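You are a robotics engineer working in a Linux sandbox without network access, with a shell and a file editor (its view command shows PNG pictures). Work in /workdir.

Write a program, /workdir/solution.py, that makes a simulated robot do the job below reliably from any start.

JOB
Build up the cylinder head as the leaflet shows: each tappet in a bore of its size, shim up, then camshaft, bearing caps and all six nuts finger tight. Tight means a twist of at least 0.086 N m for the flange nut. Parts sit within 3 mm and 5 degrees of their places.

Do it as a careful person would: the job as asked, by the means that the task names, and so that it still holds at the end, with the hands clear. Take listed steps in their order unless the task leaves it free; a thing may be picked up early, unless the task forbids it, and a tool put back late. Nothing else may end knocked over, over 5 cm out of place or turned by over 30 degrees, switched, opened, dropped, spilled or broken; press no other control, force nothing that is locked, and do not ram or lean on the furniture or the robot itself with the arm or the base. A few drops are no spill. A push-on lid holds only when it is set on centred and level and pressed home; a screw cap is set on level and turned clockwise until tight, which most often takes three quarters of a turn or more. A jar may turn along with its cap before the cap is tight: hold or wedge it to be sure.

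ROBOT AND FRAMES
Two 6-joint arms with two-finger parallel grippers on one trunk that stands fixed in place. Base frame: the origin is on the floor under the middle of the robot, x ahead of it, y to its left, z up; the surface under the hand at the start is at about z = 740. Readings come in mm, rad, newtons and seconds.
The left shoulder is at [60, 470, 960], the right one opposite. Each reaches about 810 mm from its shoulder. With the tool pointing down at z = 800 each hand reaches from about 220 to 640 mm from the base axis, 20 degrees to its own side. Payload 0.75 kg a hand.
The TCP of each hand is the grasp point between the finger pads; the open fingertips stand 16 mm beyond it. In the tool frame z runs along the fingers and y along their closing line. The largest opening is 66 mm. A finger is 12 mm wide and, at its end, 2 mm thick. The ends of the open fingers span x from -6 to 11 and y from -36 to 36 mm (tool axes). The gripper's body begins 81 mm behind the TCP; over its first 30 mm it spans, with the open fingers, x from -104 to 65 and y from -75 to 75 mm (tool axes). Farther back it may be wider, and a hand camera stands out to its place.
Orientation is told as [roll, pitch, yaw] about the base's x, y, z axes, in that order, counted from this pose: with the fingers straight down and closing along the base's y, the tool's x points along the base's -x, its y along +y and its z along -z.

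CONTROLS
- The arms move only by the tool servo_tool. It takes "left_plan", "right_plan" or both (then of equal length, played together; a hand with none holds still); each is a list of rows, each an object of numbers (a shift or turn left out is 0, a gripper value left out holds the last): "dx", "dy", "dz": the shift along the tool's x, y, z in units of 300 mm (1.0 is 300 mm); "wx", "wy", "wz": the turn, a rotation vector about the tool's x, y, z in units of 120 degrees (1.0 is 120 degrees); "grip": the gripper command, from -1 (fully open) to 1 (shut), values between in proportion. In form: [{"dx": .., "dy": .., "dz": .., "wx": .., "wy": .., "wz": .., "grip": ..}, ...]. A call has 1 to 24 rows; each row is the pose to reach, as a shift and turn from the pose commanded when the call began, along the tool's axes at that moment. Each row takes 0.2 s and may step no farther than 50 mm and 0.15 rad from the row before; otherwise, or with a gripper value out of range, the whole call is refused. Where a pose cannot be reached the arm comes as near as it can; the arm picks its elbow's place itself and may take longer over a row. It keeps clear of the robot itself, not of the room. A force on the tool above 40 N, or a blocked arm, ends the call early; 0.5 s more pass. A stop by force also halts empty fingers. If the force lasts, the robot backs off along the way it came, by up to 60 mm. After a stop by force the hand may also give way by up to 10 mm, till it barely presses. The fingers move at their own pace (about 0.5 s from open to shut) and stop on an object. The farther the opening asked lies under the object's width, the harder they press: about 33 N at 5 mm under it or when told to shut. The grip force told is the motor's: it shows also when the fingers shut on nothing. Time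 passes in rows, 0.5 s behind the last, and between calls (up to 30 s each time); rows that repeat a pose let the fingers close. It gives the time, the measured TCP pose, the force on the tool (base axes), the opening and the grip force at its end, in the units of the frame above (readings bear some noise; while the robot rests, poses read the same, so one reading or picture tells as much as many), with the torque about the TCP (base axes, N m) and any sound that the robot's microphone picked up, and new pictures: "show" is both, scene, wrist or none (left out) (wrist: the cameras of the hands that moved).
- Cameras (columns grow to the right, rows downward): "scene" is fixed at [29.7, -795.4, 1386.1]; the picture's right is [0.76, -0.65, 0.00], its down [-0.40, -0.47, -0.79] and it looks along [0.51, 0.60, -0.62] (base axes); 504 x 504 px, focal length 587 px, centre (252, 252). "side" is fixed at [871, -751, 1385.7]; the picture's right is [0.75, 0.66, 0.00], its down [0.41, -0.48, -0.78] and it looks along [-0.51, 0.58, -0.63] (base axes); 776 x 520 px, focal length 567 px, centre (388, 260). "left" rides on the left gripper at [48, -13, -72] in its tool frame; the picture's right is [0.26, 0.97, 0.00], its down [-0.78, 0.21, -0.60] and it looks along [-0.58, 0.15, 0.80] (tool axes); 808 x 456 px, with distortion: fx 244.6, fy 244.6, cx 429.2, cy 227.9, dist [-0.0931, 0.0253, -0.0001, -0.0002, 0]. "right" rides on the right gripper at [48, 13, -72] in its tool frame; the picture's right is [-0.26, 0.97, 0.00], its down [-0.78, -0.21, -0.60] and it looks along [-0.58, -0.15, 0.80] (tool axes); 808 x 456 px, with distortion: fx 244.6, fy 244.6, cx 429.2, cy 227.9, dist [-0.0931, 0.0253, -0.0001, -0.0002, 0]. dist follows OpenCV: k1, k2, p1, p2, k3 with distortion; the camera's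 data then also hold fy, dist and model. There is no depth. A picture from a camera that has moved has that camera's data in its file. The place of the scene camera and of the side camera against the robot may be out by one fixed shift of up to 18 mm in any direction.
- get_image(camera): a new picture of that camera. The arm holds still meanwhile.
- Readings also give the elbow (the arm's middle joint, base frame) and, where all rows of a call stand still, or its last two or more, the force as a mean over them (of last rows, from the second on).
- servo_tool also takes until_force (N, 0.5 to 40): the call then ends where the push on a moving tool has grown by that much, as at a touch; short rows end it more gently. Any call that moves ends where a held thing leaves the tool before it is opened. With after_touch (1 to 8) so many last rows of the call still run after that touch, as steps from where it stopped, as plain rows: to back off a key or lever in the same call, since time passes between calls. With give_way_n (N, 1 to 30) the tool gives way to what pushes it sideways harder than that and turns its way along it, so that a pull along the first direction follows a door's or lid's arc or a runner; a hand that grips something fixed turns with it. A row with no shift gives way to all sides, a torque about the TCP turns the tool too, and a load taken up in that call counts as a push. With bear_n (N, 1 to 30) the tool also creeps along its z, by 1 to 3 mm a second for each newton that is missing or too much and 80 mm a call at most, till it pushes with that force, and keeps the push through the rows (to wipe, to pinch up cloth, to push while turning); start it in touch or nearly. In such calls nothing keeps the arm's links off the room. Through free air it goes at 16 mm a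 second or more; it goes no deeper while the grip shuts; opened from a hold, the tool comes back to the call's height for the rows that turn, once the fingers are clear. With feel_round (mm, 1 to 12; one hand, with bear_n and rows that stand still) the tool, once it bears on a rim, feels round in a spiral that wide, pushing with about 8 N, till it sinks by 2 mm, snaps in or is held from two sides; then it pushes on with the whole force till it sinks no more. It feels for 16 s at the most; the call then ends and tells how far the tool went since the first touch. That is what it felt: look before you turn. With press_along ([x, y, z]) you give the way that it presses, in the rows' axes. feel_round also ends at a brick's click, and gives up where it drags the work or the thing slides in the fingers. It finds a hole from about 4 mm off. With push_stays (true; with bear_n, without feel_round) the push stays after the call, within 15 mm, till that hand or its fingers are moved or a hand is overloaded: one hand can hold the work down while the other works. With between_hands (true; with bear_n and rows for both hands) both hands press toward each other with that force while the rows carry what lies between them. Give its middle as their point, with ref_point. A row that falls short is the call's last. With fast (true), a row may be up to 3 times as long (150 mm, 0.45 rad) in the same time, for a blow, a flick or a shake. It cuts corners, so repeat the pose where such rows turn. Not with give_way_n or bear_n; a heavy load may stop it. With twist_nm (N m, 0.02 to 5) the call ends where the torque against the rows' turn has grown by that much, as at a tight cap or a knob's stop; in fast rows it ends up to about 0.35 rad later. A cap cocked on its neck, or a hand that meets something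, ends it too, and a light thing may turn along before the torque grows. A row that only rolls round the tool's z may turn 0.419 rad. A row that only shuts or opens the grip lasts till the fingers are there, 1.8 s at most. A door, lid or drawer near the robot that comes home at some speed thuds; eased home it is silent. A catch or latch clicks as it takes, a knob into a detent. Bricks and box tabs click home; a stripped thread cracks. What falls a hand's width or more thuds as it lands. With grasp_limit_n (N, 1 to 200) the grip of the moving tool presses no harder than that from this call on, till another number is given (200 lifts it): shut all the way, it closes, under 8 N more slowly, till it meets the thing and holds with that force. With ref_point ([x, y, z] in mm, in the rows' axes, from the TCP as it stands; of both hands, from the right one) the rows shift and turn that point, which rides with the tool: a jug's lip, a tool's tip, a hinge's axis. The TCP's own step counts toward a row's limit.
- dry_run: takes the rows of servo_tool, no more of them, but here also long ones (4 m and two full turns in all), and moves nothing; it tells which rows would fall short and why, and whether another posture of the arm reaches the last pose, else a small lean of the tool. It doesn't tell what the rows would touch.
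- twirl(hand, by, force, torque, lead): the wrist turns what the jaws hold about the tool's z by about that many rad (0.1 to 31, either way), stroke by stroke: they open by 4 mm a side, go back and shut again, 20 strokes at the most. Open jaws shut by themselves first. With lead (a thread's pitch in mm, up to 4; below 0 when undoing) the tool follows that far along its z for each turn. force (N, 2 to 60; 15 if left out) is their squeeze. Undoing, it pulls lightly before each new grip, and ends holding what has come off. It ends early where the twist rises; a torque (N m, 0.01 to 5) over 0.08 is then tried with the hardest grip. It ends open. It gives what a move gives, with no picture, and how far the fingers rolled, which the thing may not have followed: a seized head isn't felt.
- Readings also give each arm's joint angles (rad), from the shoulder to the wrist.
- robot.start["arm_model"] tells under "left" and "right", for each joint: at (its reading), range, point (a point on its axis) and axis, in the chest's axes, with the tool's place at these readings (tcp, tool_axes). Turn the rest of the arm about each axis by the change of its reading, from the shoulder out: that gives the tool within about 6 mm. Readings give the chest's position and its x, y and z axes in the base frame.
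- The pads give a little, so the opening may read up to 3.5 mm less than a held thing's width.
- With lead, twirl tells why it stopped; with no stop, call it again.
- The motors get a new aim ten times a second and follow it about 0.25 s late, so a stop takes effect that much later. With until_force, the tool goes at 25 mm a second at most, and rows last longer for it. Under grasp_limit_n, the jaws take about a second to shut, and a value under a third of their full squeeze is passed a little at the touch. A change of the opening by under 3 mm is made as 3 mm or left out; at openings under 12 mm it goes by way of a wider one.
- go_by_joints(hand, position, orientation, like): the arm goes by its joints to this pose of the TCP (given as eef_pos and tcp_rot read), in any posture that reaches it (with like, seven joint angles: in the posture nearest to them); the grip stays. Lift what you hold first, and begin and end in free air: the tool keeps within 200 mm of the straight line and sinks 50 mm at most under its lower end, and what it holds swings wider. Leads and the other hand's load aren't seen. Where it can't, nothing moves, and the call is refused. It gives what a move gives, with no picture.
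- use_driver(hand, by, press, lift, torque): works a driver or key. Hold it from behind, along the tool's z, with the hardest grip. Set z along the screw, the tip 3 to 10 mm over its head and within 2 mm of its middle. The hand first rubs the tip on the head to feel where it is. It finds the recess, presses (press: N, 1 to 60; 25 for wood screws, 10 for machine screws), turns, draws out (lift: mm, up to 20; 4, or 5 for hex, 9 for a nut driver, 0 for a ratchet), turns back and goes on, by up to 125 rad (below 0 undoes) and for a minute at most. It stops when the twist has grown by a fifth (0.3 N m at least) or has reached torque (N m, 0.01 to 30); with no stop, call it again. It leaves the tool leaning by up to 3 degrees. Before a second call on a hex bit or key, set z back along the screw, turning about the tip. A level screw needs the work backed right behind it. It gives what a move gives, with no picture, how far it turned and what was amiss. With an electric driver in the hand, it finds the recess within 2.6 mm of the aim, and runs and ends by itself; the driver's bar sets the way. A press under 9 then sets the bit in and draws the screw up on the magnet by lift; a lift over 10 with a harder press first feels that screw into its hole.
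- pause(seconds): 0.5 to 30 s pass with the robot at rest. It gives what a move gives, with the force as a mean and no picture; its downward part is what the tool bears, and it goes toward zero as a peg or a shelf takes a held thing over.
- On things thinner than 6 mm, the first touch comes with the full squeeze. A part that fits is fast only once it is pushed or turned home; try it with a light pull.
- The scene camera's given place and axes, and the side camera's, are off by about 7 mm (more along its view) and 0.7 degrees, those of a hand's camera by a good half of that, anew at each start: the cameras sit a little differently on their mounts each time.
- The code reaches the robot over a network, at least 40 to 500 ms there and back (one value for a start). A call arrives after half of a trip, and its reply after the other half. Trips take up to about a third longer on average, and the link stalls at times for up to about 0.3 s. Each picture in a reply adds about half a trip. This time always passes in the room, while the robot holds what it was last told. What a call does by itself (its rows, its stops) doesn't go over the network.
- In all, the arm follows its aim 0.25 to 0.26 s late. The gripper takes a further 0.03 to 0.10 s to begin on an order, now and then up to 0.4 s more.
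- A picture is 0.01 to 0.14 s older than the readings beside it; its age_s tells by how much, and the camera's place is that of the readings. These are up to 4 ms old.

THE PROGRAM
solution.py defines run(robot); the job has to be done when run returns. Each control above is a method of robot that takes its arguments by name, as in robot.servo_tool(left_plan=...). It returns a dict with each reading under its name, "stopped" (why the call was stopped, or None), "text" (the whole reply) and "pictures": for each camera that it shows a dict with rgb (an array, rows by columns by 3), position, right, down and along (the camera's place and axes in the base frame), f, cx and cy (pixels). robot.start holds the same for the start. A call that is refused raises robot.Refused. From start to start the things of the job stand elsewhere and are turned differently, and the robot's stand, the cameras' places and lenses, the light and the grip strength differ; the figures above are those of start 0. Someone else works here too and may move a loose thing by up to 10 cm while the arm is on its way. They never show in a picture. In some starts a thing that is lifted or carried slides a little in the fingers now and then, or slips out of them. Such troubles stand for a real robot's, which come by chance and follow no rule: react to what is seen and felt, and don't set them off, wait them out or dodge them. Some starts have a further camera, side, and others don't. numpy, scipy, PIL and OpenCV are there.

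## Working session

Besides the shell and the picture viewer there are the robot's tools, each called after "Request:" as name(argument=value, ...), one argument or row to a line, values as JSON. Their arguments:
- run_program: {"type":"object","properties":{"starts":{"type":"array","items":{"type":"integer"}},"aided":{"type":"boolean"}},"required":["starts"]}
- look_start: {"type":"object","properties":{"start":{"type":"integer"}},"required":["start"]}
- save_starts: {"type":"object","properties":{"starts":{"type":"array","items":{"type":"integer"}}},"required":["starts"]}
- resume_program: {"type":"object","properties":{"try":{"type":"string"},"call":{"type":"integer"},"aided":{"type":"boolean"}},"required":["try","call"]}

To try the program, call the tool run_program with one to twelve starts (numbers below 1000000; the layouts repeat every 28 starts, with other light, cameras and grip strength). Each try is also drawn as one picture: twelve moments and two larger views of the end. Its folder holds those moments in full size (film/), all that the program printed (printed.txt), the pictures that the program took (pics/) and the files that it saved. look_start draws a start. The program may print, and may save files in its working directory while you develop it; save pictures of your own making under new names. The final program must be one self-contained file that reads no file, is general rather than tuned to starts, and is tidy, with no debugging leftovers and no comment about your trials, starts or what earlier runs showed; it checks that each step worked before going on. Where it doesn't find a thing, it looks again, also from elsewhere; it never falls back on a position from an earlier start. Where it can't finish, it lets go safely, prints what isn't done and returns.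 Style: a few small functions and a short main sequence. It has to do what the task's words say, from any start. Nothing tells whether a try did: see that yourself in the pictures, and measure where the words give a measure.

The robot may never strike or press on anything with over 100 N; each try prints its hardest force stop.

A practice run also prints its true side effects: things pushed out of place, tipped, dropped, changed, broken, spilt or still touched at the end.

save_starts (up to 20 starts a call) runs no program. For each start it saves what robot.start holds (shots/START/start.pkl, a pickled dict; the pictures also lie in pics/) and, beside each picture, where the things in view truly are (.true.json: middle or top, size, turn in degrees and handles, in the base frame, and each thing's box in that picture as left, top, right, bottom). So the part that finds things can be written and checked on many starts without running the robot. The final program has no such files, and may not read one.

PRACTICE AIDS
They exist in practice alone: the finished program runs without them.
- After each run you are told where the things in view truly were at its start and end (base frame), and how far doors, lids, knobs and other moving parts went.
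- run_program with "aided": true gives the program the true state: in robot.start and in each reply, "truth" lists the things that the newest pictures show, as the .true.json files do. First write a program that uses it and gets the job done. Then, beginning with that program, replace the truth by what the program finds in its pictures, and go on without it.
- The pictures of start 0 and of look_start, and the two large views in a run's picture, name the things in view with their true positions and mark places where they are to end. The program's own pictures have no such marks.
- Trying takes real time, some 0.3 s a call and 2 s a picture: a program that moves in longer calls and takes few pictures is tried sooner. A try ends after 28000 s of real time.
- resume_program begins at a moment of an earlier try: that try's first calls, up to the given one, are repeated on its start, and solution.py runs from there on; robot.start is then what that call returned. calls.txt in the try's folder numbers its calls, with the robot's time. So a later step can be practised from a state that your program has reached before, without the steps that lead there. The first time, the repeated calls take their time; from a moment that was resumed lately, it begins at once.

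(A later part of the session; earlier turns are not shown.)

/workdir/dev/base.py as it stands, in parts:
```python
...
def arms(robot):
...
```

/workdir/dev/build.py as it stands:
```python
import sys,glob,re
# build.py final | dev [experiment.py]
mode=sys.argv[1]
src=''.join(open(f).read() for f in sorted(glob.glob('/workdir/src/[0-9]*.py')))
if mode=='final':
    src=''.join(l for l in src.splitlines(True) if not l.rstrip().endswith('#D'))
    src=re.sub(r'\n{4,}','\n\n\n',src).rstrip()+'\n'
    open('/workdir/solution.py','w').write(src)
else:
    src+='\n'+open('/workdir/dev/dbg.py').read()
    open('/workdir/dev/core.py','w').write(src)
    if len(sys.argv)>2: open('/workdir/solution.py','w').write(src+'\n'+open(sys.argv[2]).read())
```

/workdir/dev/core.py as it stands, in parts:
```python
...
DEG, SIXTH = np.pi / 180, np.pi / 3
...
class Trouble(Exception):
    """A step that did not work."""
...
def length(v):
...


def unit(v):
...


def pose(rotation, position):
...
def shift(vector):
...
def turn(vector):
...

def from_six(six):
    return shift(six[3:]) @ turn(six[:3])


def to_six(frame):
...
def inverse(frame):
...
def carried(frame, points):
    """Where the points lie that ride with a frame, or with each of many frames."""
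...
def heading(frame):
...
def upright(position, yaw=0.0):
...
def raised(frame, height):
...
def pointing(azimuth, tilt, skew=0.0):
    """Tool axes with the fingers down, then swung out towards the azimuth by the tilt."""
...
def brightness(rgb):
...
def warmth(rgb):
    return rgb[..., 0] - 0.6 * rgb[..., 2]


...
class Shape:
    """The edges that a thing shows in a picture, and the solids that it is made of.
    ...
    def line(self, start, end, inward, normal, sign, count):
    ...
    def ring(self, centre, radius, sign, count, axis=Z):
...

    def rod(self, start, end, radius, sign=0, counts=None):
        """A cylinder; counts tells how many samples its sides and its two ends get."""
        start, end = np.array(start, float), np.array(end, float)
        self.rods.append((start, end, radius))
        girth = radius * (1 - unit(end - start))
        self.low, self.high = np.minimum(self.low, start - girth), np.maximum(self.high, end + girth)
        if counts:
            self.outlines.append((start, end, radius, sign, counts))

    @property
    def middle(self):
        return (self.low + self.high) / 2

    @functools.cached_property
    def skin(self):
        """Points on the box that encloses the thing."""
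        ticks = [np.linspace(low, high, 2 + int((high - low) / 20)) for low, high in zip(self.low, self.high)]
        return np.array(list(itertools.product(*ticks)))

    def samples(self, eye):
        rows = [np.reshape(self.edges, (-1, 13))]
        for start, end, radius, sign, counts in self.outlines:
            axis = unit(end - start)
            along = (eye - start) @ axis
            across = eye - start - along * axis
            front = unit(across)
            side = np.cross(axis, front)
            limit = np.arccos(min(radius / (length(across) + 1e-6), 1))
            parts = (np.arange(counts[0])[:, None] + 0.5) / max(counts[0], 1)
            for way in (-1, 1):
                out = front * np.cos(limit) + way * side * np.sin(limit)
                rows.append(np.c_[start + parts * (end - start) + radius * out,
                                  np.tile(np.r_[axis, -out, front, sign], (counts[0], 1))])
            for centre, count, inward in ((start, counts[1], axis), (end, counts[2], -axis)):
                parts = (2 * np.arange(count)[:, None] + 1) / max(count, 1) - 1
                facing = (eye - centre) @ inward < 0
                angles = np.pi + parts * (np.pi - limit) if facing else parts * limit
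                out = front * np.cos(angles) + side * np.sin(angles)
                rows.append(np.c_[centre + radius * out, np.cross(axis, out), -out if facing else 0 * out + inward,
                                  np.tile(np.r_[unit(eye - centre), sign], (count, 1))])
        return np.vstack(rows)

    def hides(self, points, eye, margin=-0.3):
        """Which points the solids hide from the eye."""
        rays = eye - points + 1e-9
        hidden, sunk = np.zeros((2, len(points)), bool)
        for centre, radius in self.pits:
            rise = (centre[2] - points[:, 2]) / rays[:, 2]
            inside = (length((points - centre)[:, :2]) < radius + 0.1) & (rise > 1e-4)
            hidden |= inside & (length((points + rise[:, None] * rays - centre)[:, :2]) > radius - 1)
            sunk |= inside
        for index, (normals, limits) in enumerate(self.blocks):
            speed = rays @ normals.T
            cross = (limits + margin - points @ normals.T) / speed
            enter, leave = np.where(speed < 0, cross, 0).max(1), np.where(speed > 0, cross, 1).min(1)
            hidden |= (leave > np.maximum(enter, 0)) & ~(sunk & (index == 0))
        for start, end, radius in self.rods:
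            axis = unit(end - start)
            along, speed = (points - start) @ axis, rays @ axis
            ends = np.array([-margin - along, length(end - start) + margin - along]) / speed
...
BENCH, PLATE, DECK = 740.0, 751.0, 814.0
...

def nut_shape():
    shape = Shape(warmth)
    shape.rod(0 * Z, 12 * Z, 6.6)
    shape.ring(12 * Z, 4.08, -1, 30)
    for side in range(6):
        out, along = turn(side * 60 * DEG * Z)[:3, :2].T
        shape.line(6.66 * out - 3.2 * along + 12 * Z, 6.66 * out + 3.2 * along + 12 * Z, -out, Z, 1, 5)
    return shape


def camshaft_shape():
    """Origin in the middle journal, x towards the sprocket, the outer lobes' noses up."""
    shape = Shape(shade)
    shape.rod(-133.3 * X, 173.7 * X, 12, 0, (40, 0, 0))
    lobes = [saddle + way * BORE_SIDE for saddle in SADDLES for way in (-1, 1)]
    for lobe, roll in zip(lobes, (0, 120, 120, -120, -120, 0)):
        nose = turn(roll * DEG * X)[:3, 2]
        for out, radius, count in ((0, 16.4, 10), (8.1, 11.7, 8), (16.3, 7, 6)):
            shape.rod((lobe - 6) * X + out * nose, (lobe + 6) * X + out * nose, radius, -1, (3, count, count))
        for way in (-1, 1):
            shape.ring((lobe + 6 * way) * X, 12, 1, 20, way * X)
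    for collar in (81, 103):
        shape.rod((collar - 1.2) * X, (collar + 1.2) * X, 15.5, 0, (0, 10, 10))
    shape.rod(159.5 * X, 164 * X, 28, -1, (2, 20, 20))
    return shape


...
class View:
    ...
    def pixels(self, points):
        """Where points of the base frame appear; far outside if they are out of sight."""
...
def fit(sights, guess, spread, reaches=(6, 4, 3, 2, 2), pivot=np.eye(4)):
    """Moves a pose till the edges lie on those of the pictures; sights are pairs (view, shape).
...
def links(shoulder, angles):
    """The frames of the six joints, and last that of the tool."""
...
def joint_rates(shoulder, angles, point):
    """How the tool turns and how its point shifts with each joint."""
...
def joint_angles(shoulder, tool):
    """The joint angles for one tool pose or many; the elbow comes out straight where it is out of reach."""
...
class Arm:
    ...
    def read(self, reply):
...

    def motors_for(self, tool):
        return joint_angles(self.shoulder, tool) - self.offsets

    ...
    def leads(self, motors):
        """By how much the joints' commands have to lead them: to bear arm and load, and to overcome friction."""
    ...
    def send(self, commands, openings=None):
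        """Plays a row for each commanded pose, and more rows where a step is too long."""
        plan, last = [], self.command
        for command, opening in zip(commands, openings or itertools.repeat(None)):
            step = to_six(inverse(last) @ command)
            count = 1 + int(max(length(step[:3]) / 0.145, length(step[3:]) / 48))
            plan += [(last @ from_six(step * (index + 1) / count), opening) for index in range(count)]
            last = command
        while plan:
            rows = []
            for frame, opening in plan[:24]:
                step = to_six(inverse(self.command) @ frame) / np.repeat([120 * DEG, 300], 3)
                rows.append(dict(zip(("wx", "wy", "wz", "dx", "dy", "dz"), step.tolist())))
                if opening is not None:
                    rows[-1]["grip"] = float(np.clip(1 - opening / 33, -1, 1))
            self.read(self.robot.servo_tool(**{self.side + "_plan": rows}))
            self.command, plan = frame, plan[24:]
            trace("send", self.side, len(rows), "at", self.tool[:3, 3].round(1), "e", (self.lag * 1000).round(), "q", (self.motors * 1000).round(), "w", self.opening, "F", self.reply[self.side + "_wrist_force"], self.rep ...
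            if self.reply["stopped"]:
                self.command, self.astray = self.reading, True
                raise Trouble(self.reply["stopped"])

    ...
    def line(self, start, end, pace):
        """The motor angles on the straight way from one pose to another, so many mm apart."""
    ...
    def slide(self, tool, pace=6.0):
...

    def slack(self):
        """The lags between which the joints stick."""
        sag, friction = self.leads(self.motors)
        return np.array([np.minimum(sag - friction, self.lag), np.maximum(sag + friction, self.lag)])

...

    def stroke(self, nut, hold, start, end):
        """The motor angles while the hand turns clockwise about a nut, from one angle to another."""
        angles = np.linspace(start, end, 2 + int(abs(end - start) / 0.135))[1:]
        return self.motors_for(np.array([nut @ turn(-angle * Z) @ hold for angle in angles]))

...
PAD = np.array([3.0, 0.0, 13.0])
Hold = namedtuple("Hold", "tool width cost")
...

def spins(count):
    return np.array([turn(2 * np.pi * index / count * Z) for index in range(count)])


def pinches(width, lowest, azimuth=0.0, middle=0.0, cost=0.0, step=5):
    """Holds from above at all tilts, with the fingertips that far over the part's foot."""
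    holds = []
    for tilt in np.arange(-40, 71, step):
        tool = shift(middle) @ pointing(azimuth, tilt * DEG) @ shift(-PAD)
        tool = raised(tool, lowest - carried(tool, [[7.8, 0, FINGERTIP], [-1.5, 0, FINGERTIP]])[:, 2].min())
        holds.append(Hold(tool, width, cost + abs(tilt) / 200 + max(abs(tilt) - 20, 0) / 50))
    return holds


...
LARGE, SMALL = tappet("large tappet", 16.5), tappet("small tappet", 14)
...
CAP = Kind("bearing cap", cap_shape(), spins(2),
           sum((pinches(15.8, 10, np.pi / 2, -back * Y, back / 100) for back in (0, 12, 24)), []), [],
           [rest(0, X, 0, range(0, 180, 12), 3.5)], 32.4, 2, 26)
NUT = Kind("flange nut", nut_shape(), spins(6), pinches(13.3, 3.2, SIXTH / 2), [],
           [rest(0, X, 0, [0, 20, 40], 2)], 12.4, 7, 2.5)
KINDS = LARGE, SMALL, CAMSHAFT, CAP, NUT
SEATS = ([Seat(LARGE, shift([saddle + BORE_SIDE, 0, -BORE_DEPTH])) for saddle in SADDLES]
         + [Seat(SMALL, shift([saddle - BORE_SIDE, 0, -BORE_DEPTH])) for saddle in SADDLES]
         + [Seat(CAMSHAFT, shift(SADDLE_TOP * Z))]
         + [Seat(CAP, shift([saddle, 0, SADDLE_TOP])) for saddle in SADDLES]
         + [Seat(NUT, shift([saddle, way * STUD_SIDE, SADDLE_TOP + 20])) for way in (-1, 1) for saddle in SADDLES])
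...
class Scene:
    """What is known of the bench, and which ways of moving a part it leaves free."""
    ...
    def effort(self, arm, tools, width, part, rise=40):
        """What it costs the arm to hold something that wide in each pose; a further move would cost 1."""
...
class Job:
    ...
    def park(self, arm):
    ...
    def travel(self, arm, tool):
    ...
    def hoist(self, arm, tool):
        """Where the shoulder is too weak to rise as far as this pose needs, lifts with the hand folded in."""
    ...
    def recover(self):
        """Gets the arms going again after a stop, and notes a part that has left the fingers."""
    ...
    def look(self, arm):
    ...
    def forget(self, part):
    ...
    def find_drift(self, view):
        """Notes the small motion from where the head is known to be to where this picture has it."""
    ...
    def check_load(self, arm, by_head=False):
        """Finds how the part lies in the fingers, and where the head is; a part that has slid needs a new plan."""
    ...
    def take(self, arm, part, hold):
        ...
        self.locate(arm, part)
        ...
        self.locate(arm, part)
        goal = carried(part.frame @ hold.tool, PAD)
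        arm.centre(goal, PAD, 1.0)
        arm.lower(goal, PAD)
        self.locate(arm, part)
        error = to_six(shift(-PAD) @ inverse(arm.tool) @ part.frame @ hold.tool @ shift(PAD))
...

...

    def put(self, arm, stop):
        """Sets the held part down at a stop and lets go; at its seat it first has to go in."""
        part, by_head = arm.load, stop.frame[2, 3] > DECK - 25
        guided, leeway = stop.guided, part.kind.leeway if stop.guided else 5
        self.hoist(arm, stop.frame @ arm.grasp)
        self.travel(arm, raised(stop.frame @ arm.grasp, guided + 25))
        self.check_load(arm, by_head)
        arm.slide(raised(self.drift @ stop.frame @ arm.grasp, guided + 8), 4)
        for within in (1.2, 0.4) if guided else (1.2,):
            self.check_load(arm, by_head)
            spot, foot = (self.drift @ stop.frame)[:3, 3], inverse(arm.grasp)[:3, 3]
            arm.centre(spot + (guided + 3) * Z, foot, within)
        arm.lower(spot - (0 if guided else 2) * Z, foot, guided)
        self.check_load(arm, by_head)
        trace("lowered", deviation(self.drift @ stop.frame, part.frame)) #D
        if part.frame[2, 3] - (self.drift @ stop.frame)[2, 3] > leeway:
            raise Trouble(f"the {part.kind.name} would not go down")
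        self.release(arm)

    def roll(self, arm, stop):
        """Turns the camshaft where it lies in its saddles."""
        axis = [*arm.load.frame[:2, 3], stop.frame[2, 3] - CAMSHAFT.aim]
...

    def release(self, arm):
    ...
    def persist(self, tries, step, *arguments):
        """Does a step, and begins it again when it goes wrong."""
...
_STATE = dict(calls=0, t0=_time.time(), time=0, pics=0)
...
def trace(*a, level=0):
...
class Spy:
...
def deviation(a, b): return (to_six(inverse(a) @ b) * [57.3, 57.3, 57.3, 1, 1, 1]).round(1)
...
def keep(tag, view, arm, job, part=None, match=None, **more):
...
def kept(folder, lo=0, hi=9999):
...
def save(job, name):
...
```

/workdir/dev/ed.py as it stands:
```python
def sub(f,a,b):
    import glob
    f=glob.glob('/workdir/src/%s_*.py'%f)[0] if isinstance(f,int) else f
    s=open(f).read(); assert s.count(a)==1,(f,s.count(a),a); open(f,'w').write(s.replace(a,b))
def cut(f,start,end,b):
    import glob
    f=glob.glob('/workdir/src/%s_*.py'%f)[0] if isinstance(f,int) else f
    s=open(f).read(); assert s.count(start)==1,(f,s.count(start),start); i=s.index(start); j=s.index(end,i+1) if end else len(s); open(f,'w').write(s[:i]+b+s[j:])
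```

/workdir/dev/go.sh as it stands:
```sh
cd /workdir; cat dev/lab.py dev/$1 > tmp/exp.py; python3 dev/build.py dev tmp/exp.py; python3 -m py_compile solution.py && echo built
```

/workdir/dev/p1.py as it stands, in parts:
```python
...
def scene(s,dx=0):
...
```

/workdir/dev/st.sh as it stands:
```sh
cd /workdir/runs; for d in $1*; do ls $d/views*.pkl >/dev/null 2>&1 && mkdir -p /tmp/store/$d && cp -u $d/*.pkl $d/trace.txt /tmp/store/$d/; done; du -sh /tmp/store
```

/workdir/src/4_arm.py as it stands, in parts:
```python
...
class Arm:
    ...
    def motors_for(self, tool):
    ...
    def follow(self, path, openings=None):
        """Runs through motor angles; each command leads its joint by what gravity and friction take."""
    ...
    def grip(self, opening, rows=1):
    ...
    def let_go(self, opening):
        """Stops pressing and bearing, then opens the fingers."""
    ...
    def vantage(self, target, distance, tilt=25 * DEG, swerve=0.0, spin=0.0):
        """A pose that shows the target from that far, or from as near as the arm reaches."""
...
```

```bash
cd /workdir && cat > tmp/e.py <<'E'
from ed import *
cut(4,'    def slack(self','    def stroke','''    @property
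    def strain(self):
        """By how much the joints trail their commands beyond what gravity and friction explain."""
        sag, friction = self.leads(self.motors)
        lag = joint_angles(self.shoulder, self.command) - self.motors - sag
        return lag - np.clip(lag, -friction, friction)

    def miss(self, tool, point):
        """How the tool has to turn, and how a point of it has to shift, to get to this pose."""
        return np.r_[to_six(tool @ inverse(self.tool))[:3], carried(tool, point) - carried(self.tool, point)]

    def nudge(self, miss, point):
        """Makes up a small miss; the turn counts for little, so that the sticky shoulder never has to rise."""
        weights = np.repeat([40, 1], 3)
        rates = weights[:, None] * joint_rates(self.shoulder, self.motors + self.offsets, carried(self.tool, point))
        for _ in range(2):
            step = np.linalg.solve(rates.T @ rates + 35 ** 2 * np.eye(6), rates.T @ (weights * miss))
            rates[:, 1] *= step[1] > 0
        sag, friction = self.leads(self.motors)
        friction += np.maximum(self.strain * np.sign(step), 0) / [2, 1, 2, 2, 2, 2]
        self.send([links(self.shoulder, self.motors + step + sag + np.clip(step / 0.0005, -1, 1) * friction)[-1]] * 2)

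    def centre(self, tool, point, within):
        """Brings a point of the tool to where it lies in this pose, or over it."""
        for _ in range(5):
            miss = self.miss(tool, point)
            trace("centre", -miss[3:], level=1) #D
            if length(miss[3:5]) < within and miss[5] < 1.5:
                break
            self.nudge(np.r_[np.clip(miss[:5], -9, 9), np.clip(miss[5], -2, 5)], point)

    def lower(self, tool, point, guided=0.0):
        """Lowers the tool to this pose or till it rests on something; it doesn't steer once a guide has taken over."""
        for _ in range(15 + int(guided)):
            miss = self.miss(tool, point)
            trace("lower", -miss[3:], "strain", self.strain[1] * 1000, level=1) #D
            height, inside = -miss[5], guided + miss[5] > min(3.5, 0.45 * guided)
            if height < 0.5 or self.strain[1] > 0.013 + 0.0015 * self.weight:
                break
            step = min(height, 2 if guided and not inside else 5)
            self.nudge(np.r_[np.clip(miss[:5], -2, 2) * (not inside), -step], point)

''')
cut(4,'''    @property
    def lag(self''','    def motors_for','')
sub(4,'(self.lag * 1000).round()','((joint_angles(self.shoulder, self.command) - self.motors) * 1000).round()')
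sub(7,'''        goal = carried(part.frame @ hold.tool, PAD)
        arm.centre(goal, PAD, 1.0)
        arm.lower(goal, PAD)
''','''        arm.centre(part.frame @ hold.tool, PAD, 1.0)
        arm.lower(part.frame @ hold.tool, PAD)
        arm.centre(part.frame @ hold.tool, PAD, 1.5)
''')
cut(7,'    def put(self','    def roll(','''    def put(self, arm, stop):
        """Sets the held part down at a stop and lets go; if it doesn't go in, it tries a little to each side."""
        part, by_head = arm.load, stop.frame[2, 3] > DECK - 25
        self.hoist(arm, stop.frame @ arm.grasp)
        self.travel(arm, raised(stop.frame @ arm.grasp, stop.guided + 25))
        self.check_load(arm, by_head)
        for aside in np.r_[[0 * X], spins(3)[:, :3, 0]]:
            frame = shift(aside) @ stop.frame
            arm.slide(raised(self.drift @ frame @ arm.grasp, stop.guided + 8), 4)
            for within in (1.2, 0.6) if stop.guided else (1.2,):
                self.check_load(arm, by_head)
                tool, foot = self.drift @ frame @ arm.grasp, inverse(arm.grasp)[:3, 3]
                arm.centre(raised(tool, stop.guided + 3), foot, within)
            arm.lower(raised(tool, 0 if stop.guided else -2), foot, stop.guided)
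            self.check_load(arm, by_head)
            trace("lowered", deviation(self.drift @ stop.frame, part.frame)) #D
            if part.frame[2, 3] - (self.drift @ frame)[2, 3] < (part.kind.leeway if stop.guided else 5):
                return self.release(arm)
        raise Trouble(f"the {part.kind.name} would not go down")

''')
E
dev/py ../tmp/e.py; python3 dev/build.py dev
cat > tmp/a.py <<'E'
from core import *
def brass(rgb): return np.minimum(brightness(rgb),1.5*(rgb[...,0]-rgb[...,2]))
rows=[]
for run,calls in (('028_start49',(825,835,779,800)),('028_start40',(814,817,754)),('028_start47',None),('028_start32',None)):
    V=[v for v in (kept('/tmp/store/'+run,min(calls),max(calls)) if calls else kept('/tmp/store/'+run,600,900)) if v.info['kind']=='flange nut']
    V=[v for v in V if v.info['call'] in calls] if calls else V[1::7][:4]
    for v in V:
        c=v.pixels(carried(v.info['frame'],6*Z)).astype(int);r=v.rgb[c[1]-30:c[1]+30,c[0]-30:c[0]+30].astype(np.float32)
        if r.shape[:2]!=(60,60): continue
        g=lambda f:np.dstack([np.clip(f(r)+60,0,255)]*3)
        rows.append(cv2.resize(np.vstack([r[...,::-1],g(warmth),g(brass)]).astype(np.uint8),None,fx=2.2,fy=2.2,interpolation=cv2.INTER_CUBIC))
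cv2.imwrite('/workdir/tmp/z.png',np.hstack(rows))
E
dev/py ../tmp/a.py
```

```text
(no output)
```

View /workdir/tmp/z.png

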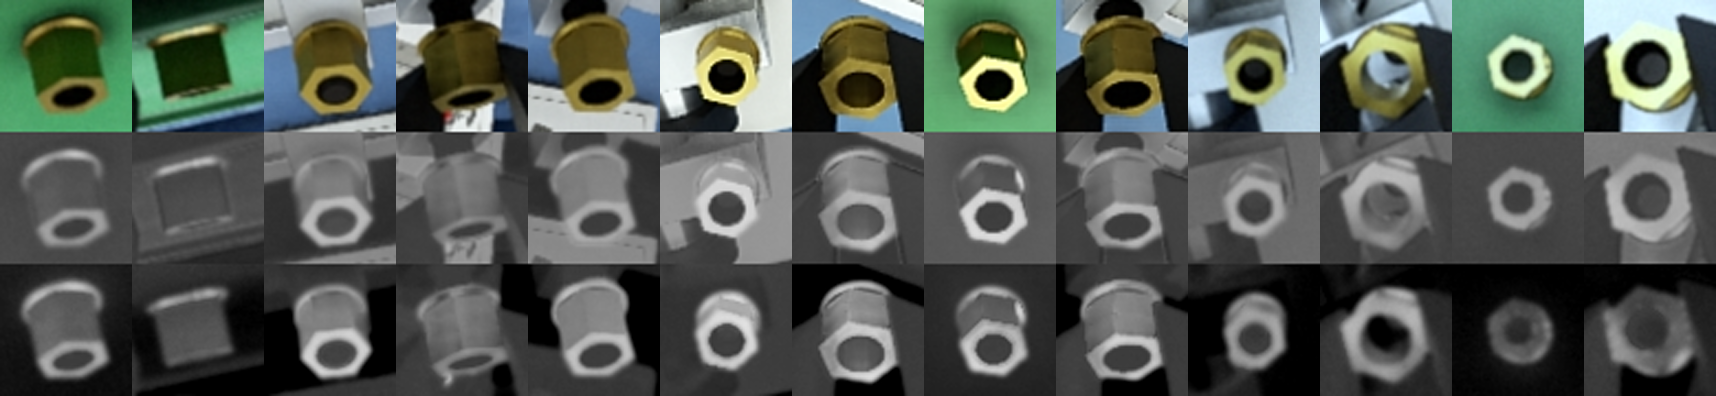

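```bash
cd /workdir && cat > tmp/e.py <<'E'
from ed import *
sub(2,'''    def rod(self, start, end, radius, sign=0, counts=None):
        """A cylinder; counts tells how many samples its sides and its two ends get."""''','''    def rod(self, start, end, radius, sign=0, counts=None, corners=()):
        """A cylinder, or a prism with these corners; counts tells how many samples its sides and its two ends get."""''')
sub(2,"self.outlines.append((start, end, radius, sign, counts))","self.outlines.append((start, end, radius, sign, counts, corners))")
sub(2,"for start, end, radius, sign, counts in self.outlines","for start, end, radius, sign, counts, corners in self.outlines")
sub(2,"parts * (end - start) + radius * out,\n","parts * (end - start) + max(corners, key=out.dot, default=radius * out),\n")
E
dev/py ../tmp/e.py; python3 dev/build.py dev
cat > dev/n1.py <<'E'
from core import *
import re,pickle,os
def brass(rgb): return np.minimum(brightness(rgb),1.5*(rgb[...,0]-rgb[...,2]))
def mix(a): return lambda rgb:a*brass(rgb)+(1-a)*warmth(rgb)
def nut(colour,sides=6,fl=12,R=7.7,T=1.3,A=6.66,H=4.08):
    shape = Shape(colour)
    shape.rod((T+.5) * Z, 12 * Z, 6.6,1,(sides,0,0),[A/np.cos(SIXTH/2)*s[:3,1] for s in spins(6)])
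    shape.rod(0*Z,T*Z,R,1,(0,fl,0))
    shape.ring(12 * Z, H, -1, 30)
    for side in range(6):
        out, along = turn(side * 60 * DEG * Z)[:3, :2].T
        shape.line(A * out - 3.2 * along + 12 * Z, A * out + 3.2 * along + 12 * Z, -out, Z, 1, 5)
    return shape
def data():
    D=[]
    for run in ('028_start32','028_start40','028_start47','028_start49'):
        T=open('/tmp/store/%s/trace.txt'%run).read()
        low={int(m[1]) for m in re.finditer(r'\[(\d+) [^\]]*\] lowered \[\S+ \S+ \S+ \S+ \S+ (\S+)\]',T) if float(m[2])<2.5}
        for v in kept('/tmp/store/'+run,500,9999):
            d=v.info
            if d['kind']!='flange nut' or not(d['tag']=='inspect' or d['tag']=='hand' and d['call'] in low): continue
            v.blinds=[b for b in v.blinds if b[0] is not NUT.shape]
            j=Job.__new__(Job);j.scene=Scene([],d['head']);j.drift=np.eye(4);j.find_drift(v);j.find_drift(v)
            home=min(((j.drift@d['head']@s.frame) for s in SEATS[10:]),key=lambda f:length(f[:3,3]-d['frame'][:3,3]))
            t=min((t for t in d['truth'] if t['name']=='flange nut'),key=lambda t:length(t['centre']-home[:3,3]));h=t['centre'][2]-868
            G=home@upright(h*Z,heading(d['frame'])-heading(home))
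            D.append((run[-2:],d['tag'],d['call'],v,G))
    return D
def test(D,name,S,verbose=0):
    E=[]
    for run,tag,call,v,G in D:
        m=fit([(v,S)],G,[.01,.01,.1,8,8,8],(4,3,2,2,2,2));los=unit(G[:3,3]-v.camera[:3,3]);e=m.frame[:3,3]-G[:3,3]
        E.append((tag=='hand',np.degrees(np.arccos(-los[2])),e@los,length(e-(e@los)*los),m.share,int(run)));v.cache={}
    E=np.array(E,float);o=name
    for k in (E[:,0]==1,E[:,0]==0):
        for g in (E[:,1]<50,E[:,1]>=50): o+=' | n%d depth %.1f+-%.1f sh %.2f'%((k&g).sum(),E[k&g,2].mean(),E[k&g,2].std(),E[k&g,4].mean())
    print(o)
    if verbose: print(E[np.lexsort(E.T[[1,0]])])
if __name__=='__main__':
    D=data();test(D,'old',NUT.shape)
    for a in (0,.3,.5,.7,1):
        test(D,'%.1f top'%a,nut(mix(a),0,0));test(D,'%.1f sid'%a,nut(mix(a),6,0));test(D,'%.1f all'%a,nut(mix(a)))
E
dev/py n1.py
```

```text
old | n10 depth -0.3+-0.4 sh 0.94 | n5 depth 1.3+-0.8 sh 0.88 | n32 depth 1.3+-1.0 sh 0.99 | n5 depth 1.8+-1.0 sh 0.81
0.0 top | n10 depth -0.3+-0.4 sh 0.94 | n5 depth 1.3+-0.8 sh 0.88 | n32 depth 1.3+-1.0 sh 0.99 | n5 depth 1.8+-1.0 sh 0.81
0.0 sid | n10 depth -0.2+-0.4 sh 0.92 | n5 depth 1.8+-0.8 sh 0.86 | n32 depth 1.7+-1.2 sh 0.88 | n5 depth 2.3+-1.3 sh 0.77
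0.0 all | n10 depth 0.3+-0.5 sh 0.88 | n5 depth 1.9+-0.8 sh 0.77 | n32 depth 2.0+-1.3 sh 0.86 | n5 depth 3.0+-1.4 sh 0.78
0.3 top | n10 depth -0.2+-0.5 sh 0.94 | n5 depth 1.7+-0.8 sh 0.91 | n32 depth 1.3+-1.0 sh 0.99 | n5 depth 2.1+-0.9 sh 0.99
0.3 sid | n10 depth -0.1+-0.6 sh 0.92 | n5 depth 2.0+-1.2 sh 0.89 | n32 depth 1.8+-1.2 sh 0.90 | n5 depth 2.5+-1.0 sh 0.93
0.3 all | n10 depth 0.5+-0.5 sh 0.91 | n5 depth 2.3+-1.0 sh 0.82 | n32 depth 2.0+-1.3 sh 0.89 | n5 depth 3.0+-1.1 sh 0.94
0.5 top | n10 depth -0.1+-0.6 sh 0.93 | n5 depth 1.9+-0.8 sh 0.94 | n32 depth 1.4+-1.1 sh 0.99 | n5 depth 2.0+-1.0 sh 1.00
0.5 sid | n10 depth -0.1+-0.6 sh 0.92 | n5 depth 2.2+-1.2 sh 0.92 | n32 depth 1.7+-1.2 sh 0.90 | n5 depth 2.5+-0.8 sh 0.95
0.5 all | n10 depth 0.5+-0.5 sh 0.93 | n5 depth 2.4+-0.9 sh 0.87 | n32 depth 1.8+-1.2 sh 0.90 | n5 depth 2.9+-0.8 sh 0.95
0.7 top | n10 depth 0.5+-1.4 sh 0.95 | n5 depth 1.9+-0.9 sh 0.98 | n32 depth 1.1+-1.8 sh 0.98 | n5 depth 1.9+-0.9 sh 1.00
0.7 sid | n10 depth 0.4+-1.4 sh 0.94 | n5 depth 2.1+-1.2 sh 0.97 | n32 depth 1.7+-1.4 sh 0.90 | n5 depth 2.4+-0.8 sh 0.96
0.7 all | n10 depth 0.7+-1.1 sh 0.94 | n5 depth 2.5+-0.8 sh 0.93 | n32 depth 1.7+-1.3 sh 0.91 | n5 depth 2.7+-0.7 sh 0.96
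1.0 top | n10 depth 0.7+-1.8 sh 0.93 | n5 depth 2.2+-1.3 sh 0.99 | n32 depth 1.0+-2.5 sh 0.96 | n5 depth 1.7+-1.0 sh 1.00
1.0 sid | n10 depth 0.3+-1.1 sh 0.92 | n5 depth 2.4+-1.5 sh 0.98 | n32 depth 1.4+-2.4 sh 0.90 | n5 depth 2.2+-0.7 sh 0.96
1.0 all | n10 depth 0.5+-0.9 sh 0.93 | n5 depth 2.7+-0.7 sh 0.97 | n32 depth 1.5+-1.4 sh 0.91 | n5 depth 2.6+-0.7 sh 0.96
```

```bash
cd /workdir && cat > tmp/a.py <<'E'
from n1 import *
D=data()
for A,H in ((6.5,4.08),(6.5,4.2),(6.55,4.15),(6.45,4.15)):
  for R,T in ((7.7,1.3),(7.5,1.3),(7.5,1),(7.9,1)):
    test(D,str((A,H,R,T)),nut(mix(.6),A=A,H=H,R=R,T=T))
E
dev/py ../tmp/a.py
```

```text
(6.5, 4.08, 7.7, 1.3) | n10 depth -0.4+-0.5 sh 0.92 | n5 depth 2.0+-0.7 sh 0.89 | n32 depth 0.6+-1.4 sh 0.92 | n5 depth 1.7+-1.2 sh 0.96
(6.5, 4.08, 7.5, 1.3) | n10 depth -0.9+-0.5 sh 0.91 | n5 depth 1.5+-0.8 sh 0.90 | n32 depth 0.0+-1.3 sh 0.91 | n5 depth 1.2+-1.0 sh 0.96
(6.5, 4.08, 7.5, 1) | n10 depth -0.9+-0.5 sh 0.92 | n5 depth 1.5+-0.8 sh 0.90 | n32 depth -0.0+-1.3 sh 0.91 | n5 depth 1.2+-1.0 sh 0.96
(6.5, 4.08, 7.9, 1) | n10 depth 0.2+-1.1 sh 0.91 | n5 depth 2.5+-0.7 sh 0.89 | n32 depth 1.0+-1.6 sh 0.91 | n5 depth 2.3+-1.5 sh 0.94
(6.5, 4.2, 7.7, 1.3) | n10 depth 0.7+-0.7 sh 0.94 | n5 depth 2.4+-0.6 sh 0.90 | n32 depth 1.5+-1.5 sh 0.91 | n5 depth 2.5+-1.3 sh 0.96
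(6.5, 4.2, 7.5, 1.3) | n10 depth 0.1+-0.6 sh 0.93 | n5 depth 1.9+-0.7 sh 0.91 | n32 depth 0.9+-1.3 sh 0.91 | n5 depth 2.0+-1.0 sh 0.96
(6.5, 4.2, 7.5, 1) | n10 depth 0.1+-0.6 sh 0.93 | n5 depth 1.9+-0.7 sh 0.91 | n32 depth 0.9+-1.3 sh 0.91 | n5 depth 2.0+-1.0 sh 0.95
(6.5, 4.2, 7.9, 1) | n10 depth 1.2+-0.7 sh 0.93 | n5 depth 2.9+-0.7 sh 0.89 | n32 depth 2.0+-1.7 sh 0.91 | n5 depth 3.1+-1.6 sh 0.95
(6.55, 4.15, 7.7, 1.3) | n10 depth 0.5+-0.6 sh 0.94 | n5 depth 2.4+-0.7 sh 0.90 | n32 depth 1.4+-1.4 sh 0.91 | n5 depth 2.5+-1.1 sh 0.96
(6.55, 4.15, 7.5, 1.3) | n10 depth -0.1+-0.6 sh 0.92 | n5 depth 1.9+-0.7 sh 0.91 | n32 depth 0.9+-1.3 sh 0.91 | n5 depth 2.0+-0.9 sh 0.96
(6.55, 4.15, 7.5, 1) | n10 depth -0.1+-0.6 sh 0.92 | n5 depth 1.9+-0.7 sh 0.90 | n32 depth 0.9+-1.3 sh 0.91 | n5 depth 2.0+-1.0 sh 0.96
(6.55, 4.15, 7.9, 1) | n10 depth 1.0+-0.6 sh 0.94 | n5 depth 2.9+-0.7 sh 0.90 | n32 depth 1.9+-1.6 sh 0.91 | n5 depth 3.1+-1.4 sh 0.96
(6.45, 4.15, 7.7, 1.3) | n10 depth 0.0+-0.6 sh 0.94 | n5 depth 2.0+-0.7 sh 0.90 | n32 depth 0.8+-1.5 sh 0.92 | n5 depth 1.9+-1.4 sh 0.96
(6.45, 4.15, 7.5, 1.3) | n10 depth -0.6+-0.5 sh 0.92 | n5 depth 1.5+-0.8 sh 0.90 | n32 depth 0.2+-1.3 sh 0.91 | n5 depth 1.3+-1.2 sh 0.96
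(6.45, 4.15, 7.5, 1) | n10 depth -0.6+-0.5 sh 0.92 | n5 depth 1.6+-0.7 sh 0.90 | n32 depth 0.2+-1.3 sh 0.91 | n5 depth 1.3+-1.1 sh 0.96
(6.45, 4.15, 7.9, 1) | n10 depth 0.4+-0.9 sh 0.91 | n5 depth 2.6+-0.7 sh 0.89 | n32 depth 1.2+-1.7 sh 0.90 | n5 depth 2.5+-1.7 sh 0.94
```

```bash
cd /workdir && cat > tmp/e.py <<'E'
from ed import *
sub(2,'''    return rgb[..., 0] - 0.6 * rgb[..., 2]
''','''    """High for brass, also where it is dark or glares, and low for all that is round it."""
    red, blue = rgb[..., 0], rgb[..., 2]
    return (red - 0.6 * blue + np.minimum(brightness(rgb), 1.5 * (red - blue))) / 2
''')
cut(2,'def nut_shape','def camshaft_shape','''def nut_shape():
    shape, sides = Shape(warmth), spins(6)[:, :3, :2].transpose(0, 2, 1)
    shape.rod(0 * Z, 1.2 * Z, 7.5, 1, (0, 12, 0))
    shape.rod(1.7 * Z, 12 * Z, 6.5, 1, (6, 0, 0), 7.5 * sides[:, 1])
    shape.ring(12 * Z, 4.08, -1, 30)
    for out, along in sides:
        shape.line(6.5 * out - 3.2 * along + 12 * Z, 6.5 * out + 3.2 * along + 12 * Z, -out, Z, 1, 5)
    return shape


''')
cut(5,'def spins(count','def pinches','')
sub(1,'def from_six','''def spins(count):
    return np.array([turn(2 * np.pi * index / count * Z) for index in range(count)])


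def from_six''')
sub(5,'pinches(13.3, 3.2','pinches(13, 3.2')
E
dev/py ../tmp/e.py
cat > dev/y6.py <<'E'
_STATE.update(most=30,last=1900)
def topple(job,part,steps,k):
    kind=part.kind;arm=job.arms[int(part.frame[1,3]<0)]
    mid=kind.shape.middle;w=dict(l=33,s=28,b=62,f=13)[kind.name[0]]
    cl=turn(SIXTH/2*Z) if kind is NUT else np.eye(4)
    holds=[Hold(shift(mid+2*Z)@cl@pointing(0,t*DEG)@shift(-PAD),w,0) for t in (-30,60)]
    best_=None
    for sp in kind.spins:
        F=part.frame@sp
        c=sum(job.scene.effort(arm,(F@h.tool)[None],w,part)[0] for h in holds)
        if best_ is None or c<best_[0]: best_=c,F
    trace('TOPPLE',kind.name,steps,float(best_[0]))
    if best_[0]==np.inf: return
    part.frame=best_[1];old=job.scene.choose_stop;job.scene.choose_stop=lambda a,p,h,s:s[0]
    try: job.take(arm,part,holds[0])
    finally: job.scene.choose_stop=old
    F=part.frame.copy()
    T=lambda t,up:raised(F@shift(mid)@cl@turn(-t*DEG*Y)@inverse(cl)@shift(-mid)@holds[0].tool,up)
    for s in range(steps):
        if s:
            arm.follow(arm.motors_for(np.array([T(t,4) for t in range(90,-1,-6)])));arm.slide(T(0,0));arm.grip(0,3)
        arm.slide(T(0,14));arm.follow(arm.motors_for(np.array([T(t,14) for t in range(0,91,6)])));arm.slide(T(90,5));arm.let_go(min(w+9,66))
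    arm.slide(raised(arm.tool,45))
def run(robot):
    robot=Spy(robot);job=Job(robot);job.persist(3,job.calibrate)
    for kind in KINDS: job.persist(3,job.search,kind,8)
    done=[]
    for kind,steps in ((LARGE,(1,2)),(SMALL,(1,2,1)),(CAP,(1,2,1)),(NUT,(1,2,1,1))):
        for k,(part,s) in enumerate(zip([p for p in job.scene.parts if p.kind is kind],steps)):
            try: job.recover();topple(job,part,s,k)
            except Trouble as t: trace('TROUBLE',t)
            done.append(part)
    for p in done:
        if p in job.scene.parts: job.forget(p)
    for kind in (LARGE,CAP,NUT):
        c=np.mean([f[:3,3] for k,f in job.scene.first_places if k is kind or kind is LARGE and k is SMALL],0);arm=job.arms[int(c[1]<0)]
        for off,d,tilt,sw in ((0*X,255,10,0),(-90*X,255,10,0),(90*Y,255,10,0),(0*X,170,30,0),(40*Y,150,10,40),(-40*Y,150,10,-40)):
            try:
                job.travel(arm,arm.vantage(c+off+15*Z,d,tilt*DEG,sw*DEG))
                if arm.opening<60: arm.grip(66)
                keep('survey',job.look(arm),arm,job,centre=(c+off)[:2])
            except Trouble as t: trace('TROUBLE',t);job.recover()
    for a in job.arms: job.park(a)
    save(job,'fallen')
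E
sh dev/go.sh y6.py
```

```text
built
```

Request:
run_program(
  starts=[31,35,50],
  aided=true,
)

```text
start 31: the program ran to its end; ended at 261 s after 164 calls; force stops 0; side effects: none; picture: runs/032_start31/film.png
truly, at the start (base frame, mm): large tappet middle [411.0, 238.0, 757.0], turned -75.0 degrees; small tappet middle [429.0, 170.0, 757.0], turned -75.0 degrees; large tappet middle [369.0, 154.0, 757.0], turned -75.0 degrees; small tappet middle [470.0, 254.0, 757.0], turned -75.0 degrees; large tappet middle [351.0, 222.0, 757.0], turned -75.0 degrees; small tappet middle [489.0, 187.0, 757.0], turned -75.0 degrees; camshaft middle [361.0, -143.0, 780.0], turned -92.0 degrees; bearing cap middle [500.0, -387.0, 754.0], turned -59.0 degrees; bearing cap middle [530.0, -437.0, 754.0], turned -59.0 degrees; bearing cap middle [560.0, -487.0, 754.0], turned -59.0 degrees; flange nut middle [432.0, -428.0, 750.0], turned -59.0 degrees; flange nut middle [393.0, -452.0, 750.0], turned -59.0 degrees; flange nut middle [462.0, -478.0, 750.0], turned -59.0 degrees; flange nut middle [423.0, -501.0, 750.0], turned -59.0 degrees; flange nut middle [492.0, -527.0, 750.0], turned -59.0 degrees; flange nut middle [453.0, -551.0, 750.0], turned -59.0 degrees
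truly, at the end (base frame, mm): large tappet middle [411.0, 238.0, 757.0], turned -75.0 degrees; small tappet middle [429.0, 170.0, 757.0], turned -75.0 degrees; large tappet middle [366.0, 153.0, 761.0], turned -29.0 degrees; small tappet middle [469.0, 254.0, 758.0], turned -5.0 degrees; large tappet middle [352.0, 224.0, 757.0], turned 47.0 degrees; small tappet middle [485.0, 187.0, 758.0], turned -35.0 degrees; camshaft middle [361.0, -143.0, 780.0], turned -92.0 degrees; bearing cap middle [500.0, -387.0, 754.0], turned -59.0 degrees; bearing cap middle [530.0, -437.0, 754.0], turned -59.0 degrees; bearing cap middle [560.0, -487.0, 754.0], turned -59.0 degrees; flange nut middle [432.0, -428.0, 750.0], turned -59.0 degrees; flange nut middle [393.0, -452.0, 750.0], turned -59.0 degrees; flange nut middle [462.0, -478.0, 750.0], turned -59.0 degrees; flange nut middle [423.0, -501.0, 750.0], turned -59.0 degrees; flange nut middle [492.0, -527.0, 750.0], turned -59.0 degrees; flange nut middle [453.0, -551.0, 750.0], turned -59.0 degrees

start 35: the program ran to its end; ended at 259 s after 140 calls; force stops 0; side effects: none; picture: runs/032_start35/film.png
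truly, at the start (base frame, mm): large tappet middle [388.0, 378.0, 757.0], turned -80.0 degrees; small tappet middle [401.0, 309.0, 757.0], turned -80.0 degrees; large tappet middle [340.0, 298.0, 757.0], turned -80.0 degrees; small tappet middle [449.0, 389.0, 757.0], turned -80.0 degrees; large tappet middle [327.0, 367.0, 757.0], turned -80.0 degrees; small tappet middle [462.0, 320.0, 757.0], turned -80.0 degrees; camshaft middle [365.0, 62.0, 780.0], turned -89.0 degrees; bearing cap middle [527.0, -175.0, 754.0], turned -72.0 degrees; bearing cap middle [546.0, -230.0, 754.0], turned -72.0 degrees; bearing cap middle [564.0, -285.0, 754.0], turned -72.0 degrees; flange nut middle [452.0, -200.0, 750.0], turned -72.0 degrees; flange nut middle [409.0, -215.0, 750.0], turned -72.0 degrees; flange nut middle [471.0, -255.0, 750.0], turned -72.0 degrees; flange nut middle [427.0, -270.0, 750.0], turned -72.0 degrees; flange nut middle [489.0, -310.0, 750.0], turned -72.0 degrees; flange nut middle [445.0, -325.0, 750.0], turned -72.0 degrees
truly, at the end (base frame, mm): large tappet middle [387.0, 374.0, 761.0], turned 9.0 degrees; small tappet middle [404.0, 307.0, 758.0], turned -80.0 degrees; large tappet middle [339.0, 298.0, 757.0], turned -80.0 degrees; small tappet middle [451.0, 391.0, 758.0], turned -19.0 degrees; large tappet middle [327.0, 367.0, 757.0], turned -80.0 degrees; small tappet middle [462.0, 320.0, 757.0], turned -80.0 degrees; camshaft middle [365.0, 62.0, 780.0], turned -89.0 degrees; bearing cap middle [527.0, -175.0, 754.0], turned -72.0 degrees; bearing cap middle [546.0, -230.0, 754.0], turned -72.0 degrees; bearing cap middle [564.0, -285.0, 754.0], turned -72.0 degrees; flange nut middle [452.0, -200.0, 750.0], turned -72.0 degrees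; flange nut middle [409.0, -215.0, 750.0], turned -72.0 degrees; flange nut middle [471.0, -255.0, 750.0], turned -72.0 degrees; flange nut middle [427.0, -270.0, 750.0], turned -72.0 degrees; flange nut middle [489.0, -310.0, 750.0], turned -72.0 degrees; flange nut middle [445.0, -325.0, 750.0], turned -72.0 degrees

start 50: the program ran to its end; ended at 294 s after 173 calls; force stops 0; side effects: none; picture: runs/032_start50/film.png
truly, at the start (base frame, mm): large tappet middle [466.0, 200.0, 757.0], turned -80.0 degrees; small tappet middle [478.0, 131.0, 757.0], turned -80.0 degrees; large tappet middle [417.0, 120.0, 757.0], turned -80.0 degrees; small tappet middle [527.0, 211.0, 757.0], turned -80.0 degrees; large tappet middle [405.0, 189.0, 757.0], turned -80.0 degrees; small tappet middle [539.0, 142.0, 757.0], turned -80.0 degrees; camshaft middle [284.0, -102.0, 780.0], turned -87.0 degrees; bearing cap middle [553.0, -355.0, 754.0], turned -92.0 degrees; bearing cap middle [551.0, -413.0, 754.0], turned -92.0 degrees; bearing cap middle [549.0, -471.0, 754.0], turned -92.0 degrees; flange nut middle [474.0, -352.0, 750.0], turned -92.0 degrees; flange nut middle [428.0, -351.0, 750.0], turned -92.0 degrees; flange nut middle [472.0, -410.0, 750.0], turned -92.0 degrees; flange nut middle [426.0, -409.0, 750.0], turned -92.0 degrees; flange nut middle [470.0, -468.0, 750.0], turned -92.0 degrees; flange nut middle [424.0, -467.0, 750.0], turned -92.0 degrees
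truly, at the end (base frame, mm): large tappet middle [462.0, 197.0, 760.0], turned -80.0 degrees; small tappet middle [478.0, 131.0, 757.0], turned -80.0 degrees; large tappet middle [417.0, 120.0, 757.0], turned -80.0 degrees; small tappet middle [527.0, 211.0, 757.0], turned -80.0 degrees; large tappet middle [401.0, 187.0, 757.0], turned -41.0 degrees; small tappet middle [539.0, 142.0, 757.0], turned -80.0 degrees; camshaft middle [284.0, -102.0, 780.0], turned -87.0 degrees; bearing cap middle [553.0, -355.0, 754.0], turned -92.0 degrees; bearing cap middle [551.0, -414.0, 752.0], turned 167.0 degrees; bearing cap middle [550.0, -470.0, 754.0], turned 88.0 degrees; flange nut middle [474.0, -352.0, 750.0], turned -92.0 degrees; flange nut middle [428.0, -351.0, 750.0], turned -92.0 degrees; flange nut middle [472.0, -410.0, 750.0], turned -92.0 degrees; flange nut middle [426.0, -409.0, 750.0], turned -92.0 degrees; flange nut middle [470.0, -468.0, 750.0], turned -92.0 degrees; flange nut middle [424.0, -467.0, 750.0], turned -92.0 degrees
```

```bash
cd /workdir; sh dev/st.sh 032; for s in 31 35 50; do grep -E "TOPPLE|TROUBLE|shut|found flange" runs/032_start$s/trace.txt | cut -d']' -f2- | cut -c1-40 | tr '\n' ';'; echo; done; cat > tmp/a.py <<'E'
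from core import *
ims=[]
for run,idx in (('032_start31',(3,4)),('032_start35',(0,5)),('032_start50',(9,10))):
    V=[v for v in kept('/tmp/store/'+run) if v.info['tag']=='survey'][-18:]
    ims.append(np.hstack([V[i].rgb[...,::-1] for i in idx]))
cv2.imwrite('/workdir/tmp/z.png',np.vstack(ims))
E
dev/py ../tmp/a.py
```

```text
724M	/tmp/store
 found flange nut (70, 0.83) [-0 -0 1.6 ; found flange nut (68, 0.81) [0 0 -7.8 4; found flange nut (68, 0.81) [0 0 -7.2 4; found flange nut (67, 0.8) [0 0 -0.5 41; found flange nut (84, 1.0) [-0 0 9.2 48; found flange nut (70, 0.83) [0 -0 2.1 3; TOPPLE large tappet 1 0.33; shut 32.0 33; TOPPLE large tappet 2 0.4; shut 32.0 33; TOPPLE small tappet 1 0.33; shut 26.7 28; TOPPLE small tappet 2 inf; TOPPLE small tappet 1 1.34; shut 26.7 28; TOPPLE bearing cap 1 inf; TOPPLE bearing cap 2 inf; TOPPLE bearing cap 1 inf; TOPPLE flange nut 1 inf; TOPPLE flange nut 2 inf; TOPPLE flange nut 1 inf; TOPPLE flange nut 1 inf;
 found flange nut (75, 0.89) [-0 -0 41.7; found flange nut (72, 0.86) [0 0 -4.4 4; found flange nut (65, 0.77) [0 -0 40.1 ; found flange nut (74, 0.88) [-0 -0 27.1; found flange nut (68, 0.81) [-0 0 52.6 ; found flange nut (64, 0.76) [-0 -0 7.8 ; TOPPLE large tappet 1 0.96; shut 31.7 33; TOPPLE large tappet 2 inf; TOPPLE small tappet 1 1.65; shut 26.6 28; TOPPLE small tappet 2 inf; TOPPLE small tappet 1 0.28; shut 26.4 28; TOPPLE bearing cap 1 inf; TOPPLE bearing cap 2 inf; TOPPLE bearing cap 1 inf; TOPPLE flange nut 1 inf; TOPPLE flange nut 2 inf; TOPPLE flange nut 1 inf; TOPPLE flange nut 1 inf;
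 found flange nut (84, 1.0) [0 -0 34.6 4; found flange nut (83, 0.99) [-0 -0 16.7; found flange nut (82, 0.98) [-0 -0 12.2; found flange nut (75, 0.89) [0 -0 23.9 ; found flange nut (84, 1.0) [-0 -0 34.9 ; found flange nut (84, 1.0) [0 -0 29.4 4; TOPPLE large tappet 1 0.56; shut 31.7 33; TOPPLE large tappet 2 0.32; shut 31.7 33; TOPPLE small tappet 1 inf; TOPPLE small tappet 2 inf; TOPPLE small tappet 1 inf; TOPPLE bearing cap 1 2.0; shut 61.0 62; TOPPLE bearing cap 2 2.65; shut 61.0 62; TOPPLE bearing cap 1 inf; TOPPLE flange nut 1 inf; TOPPLE flange nut 2 inf; TOPPLE flange nut 1 inf; TOPPLE flange nut 1 inf;
```

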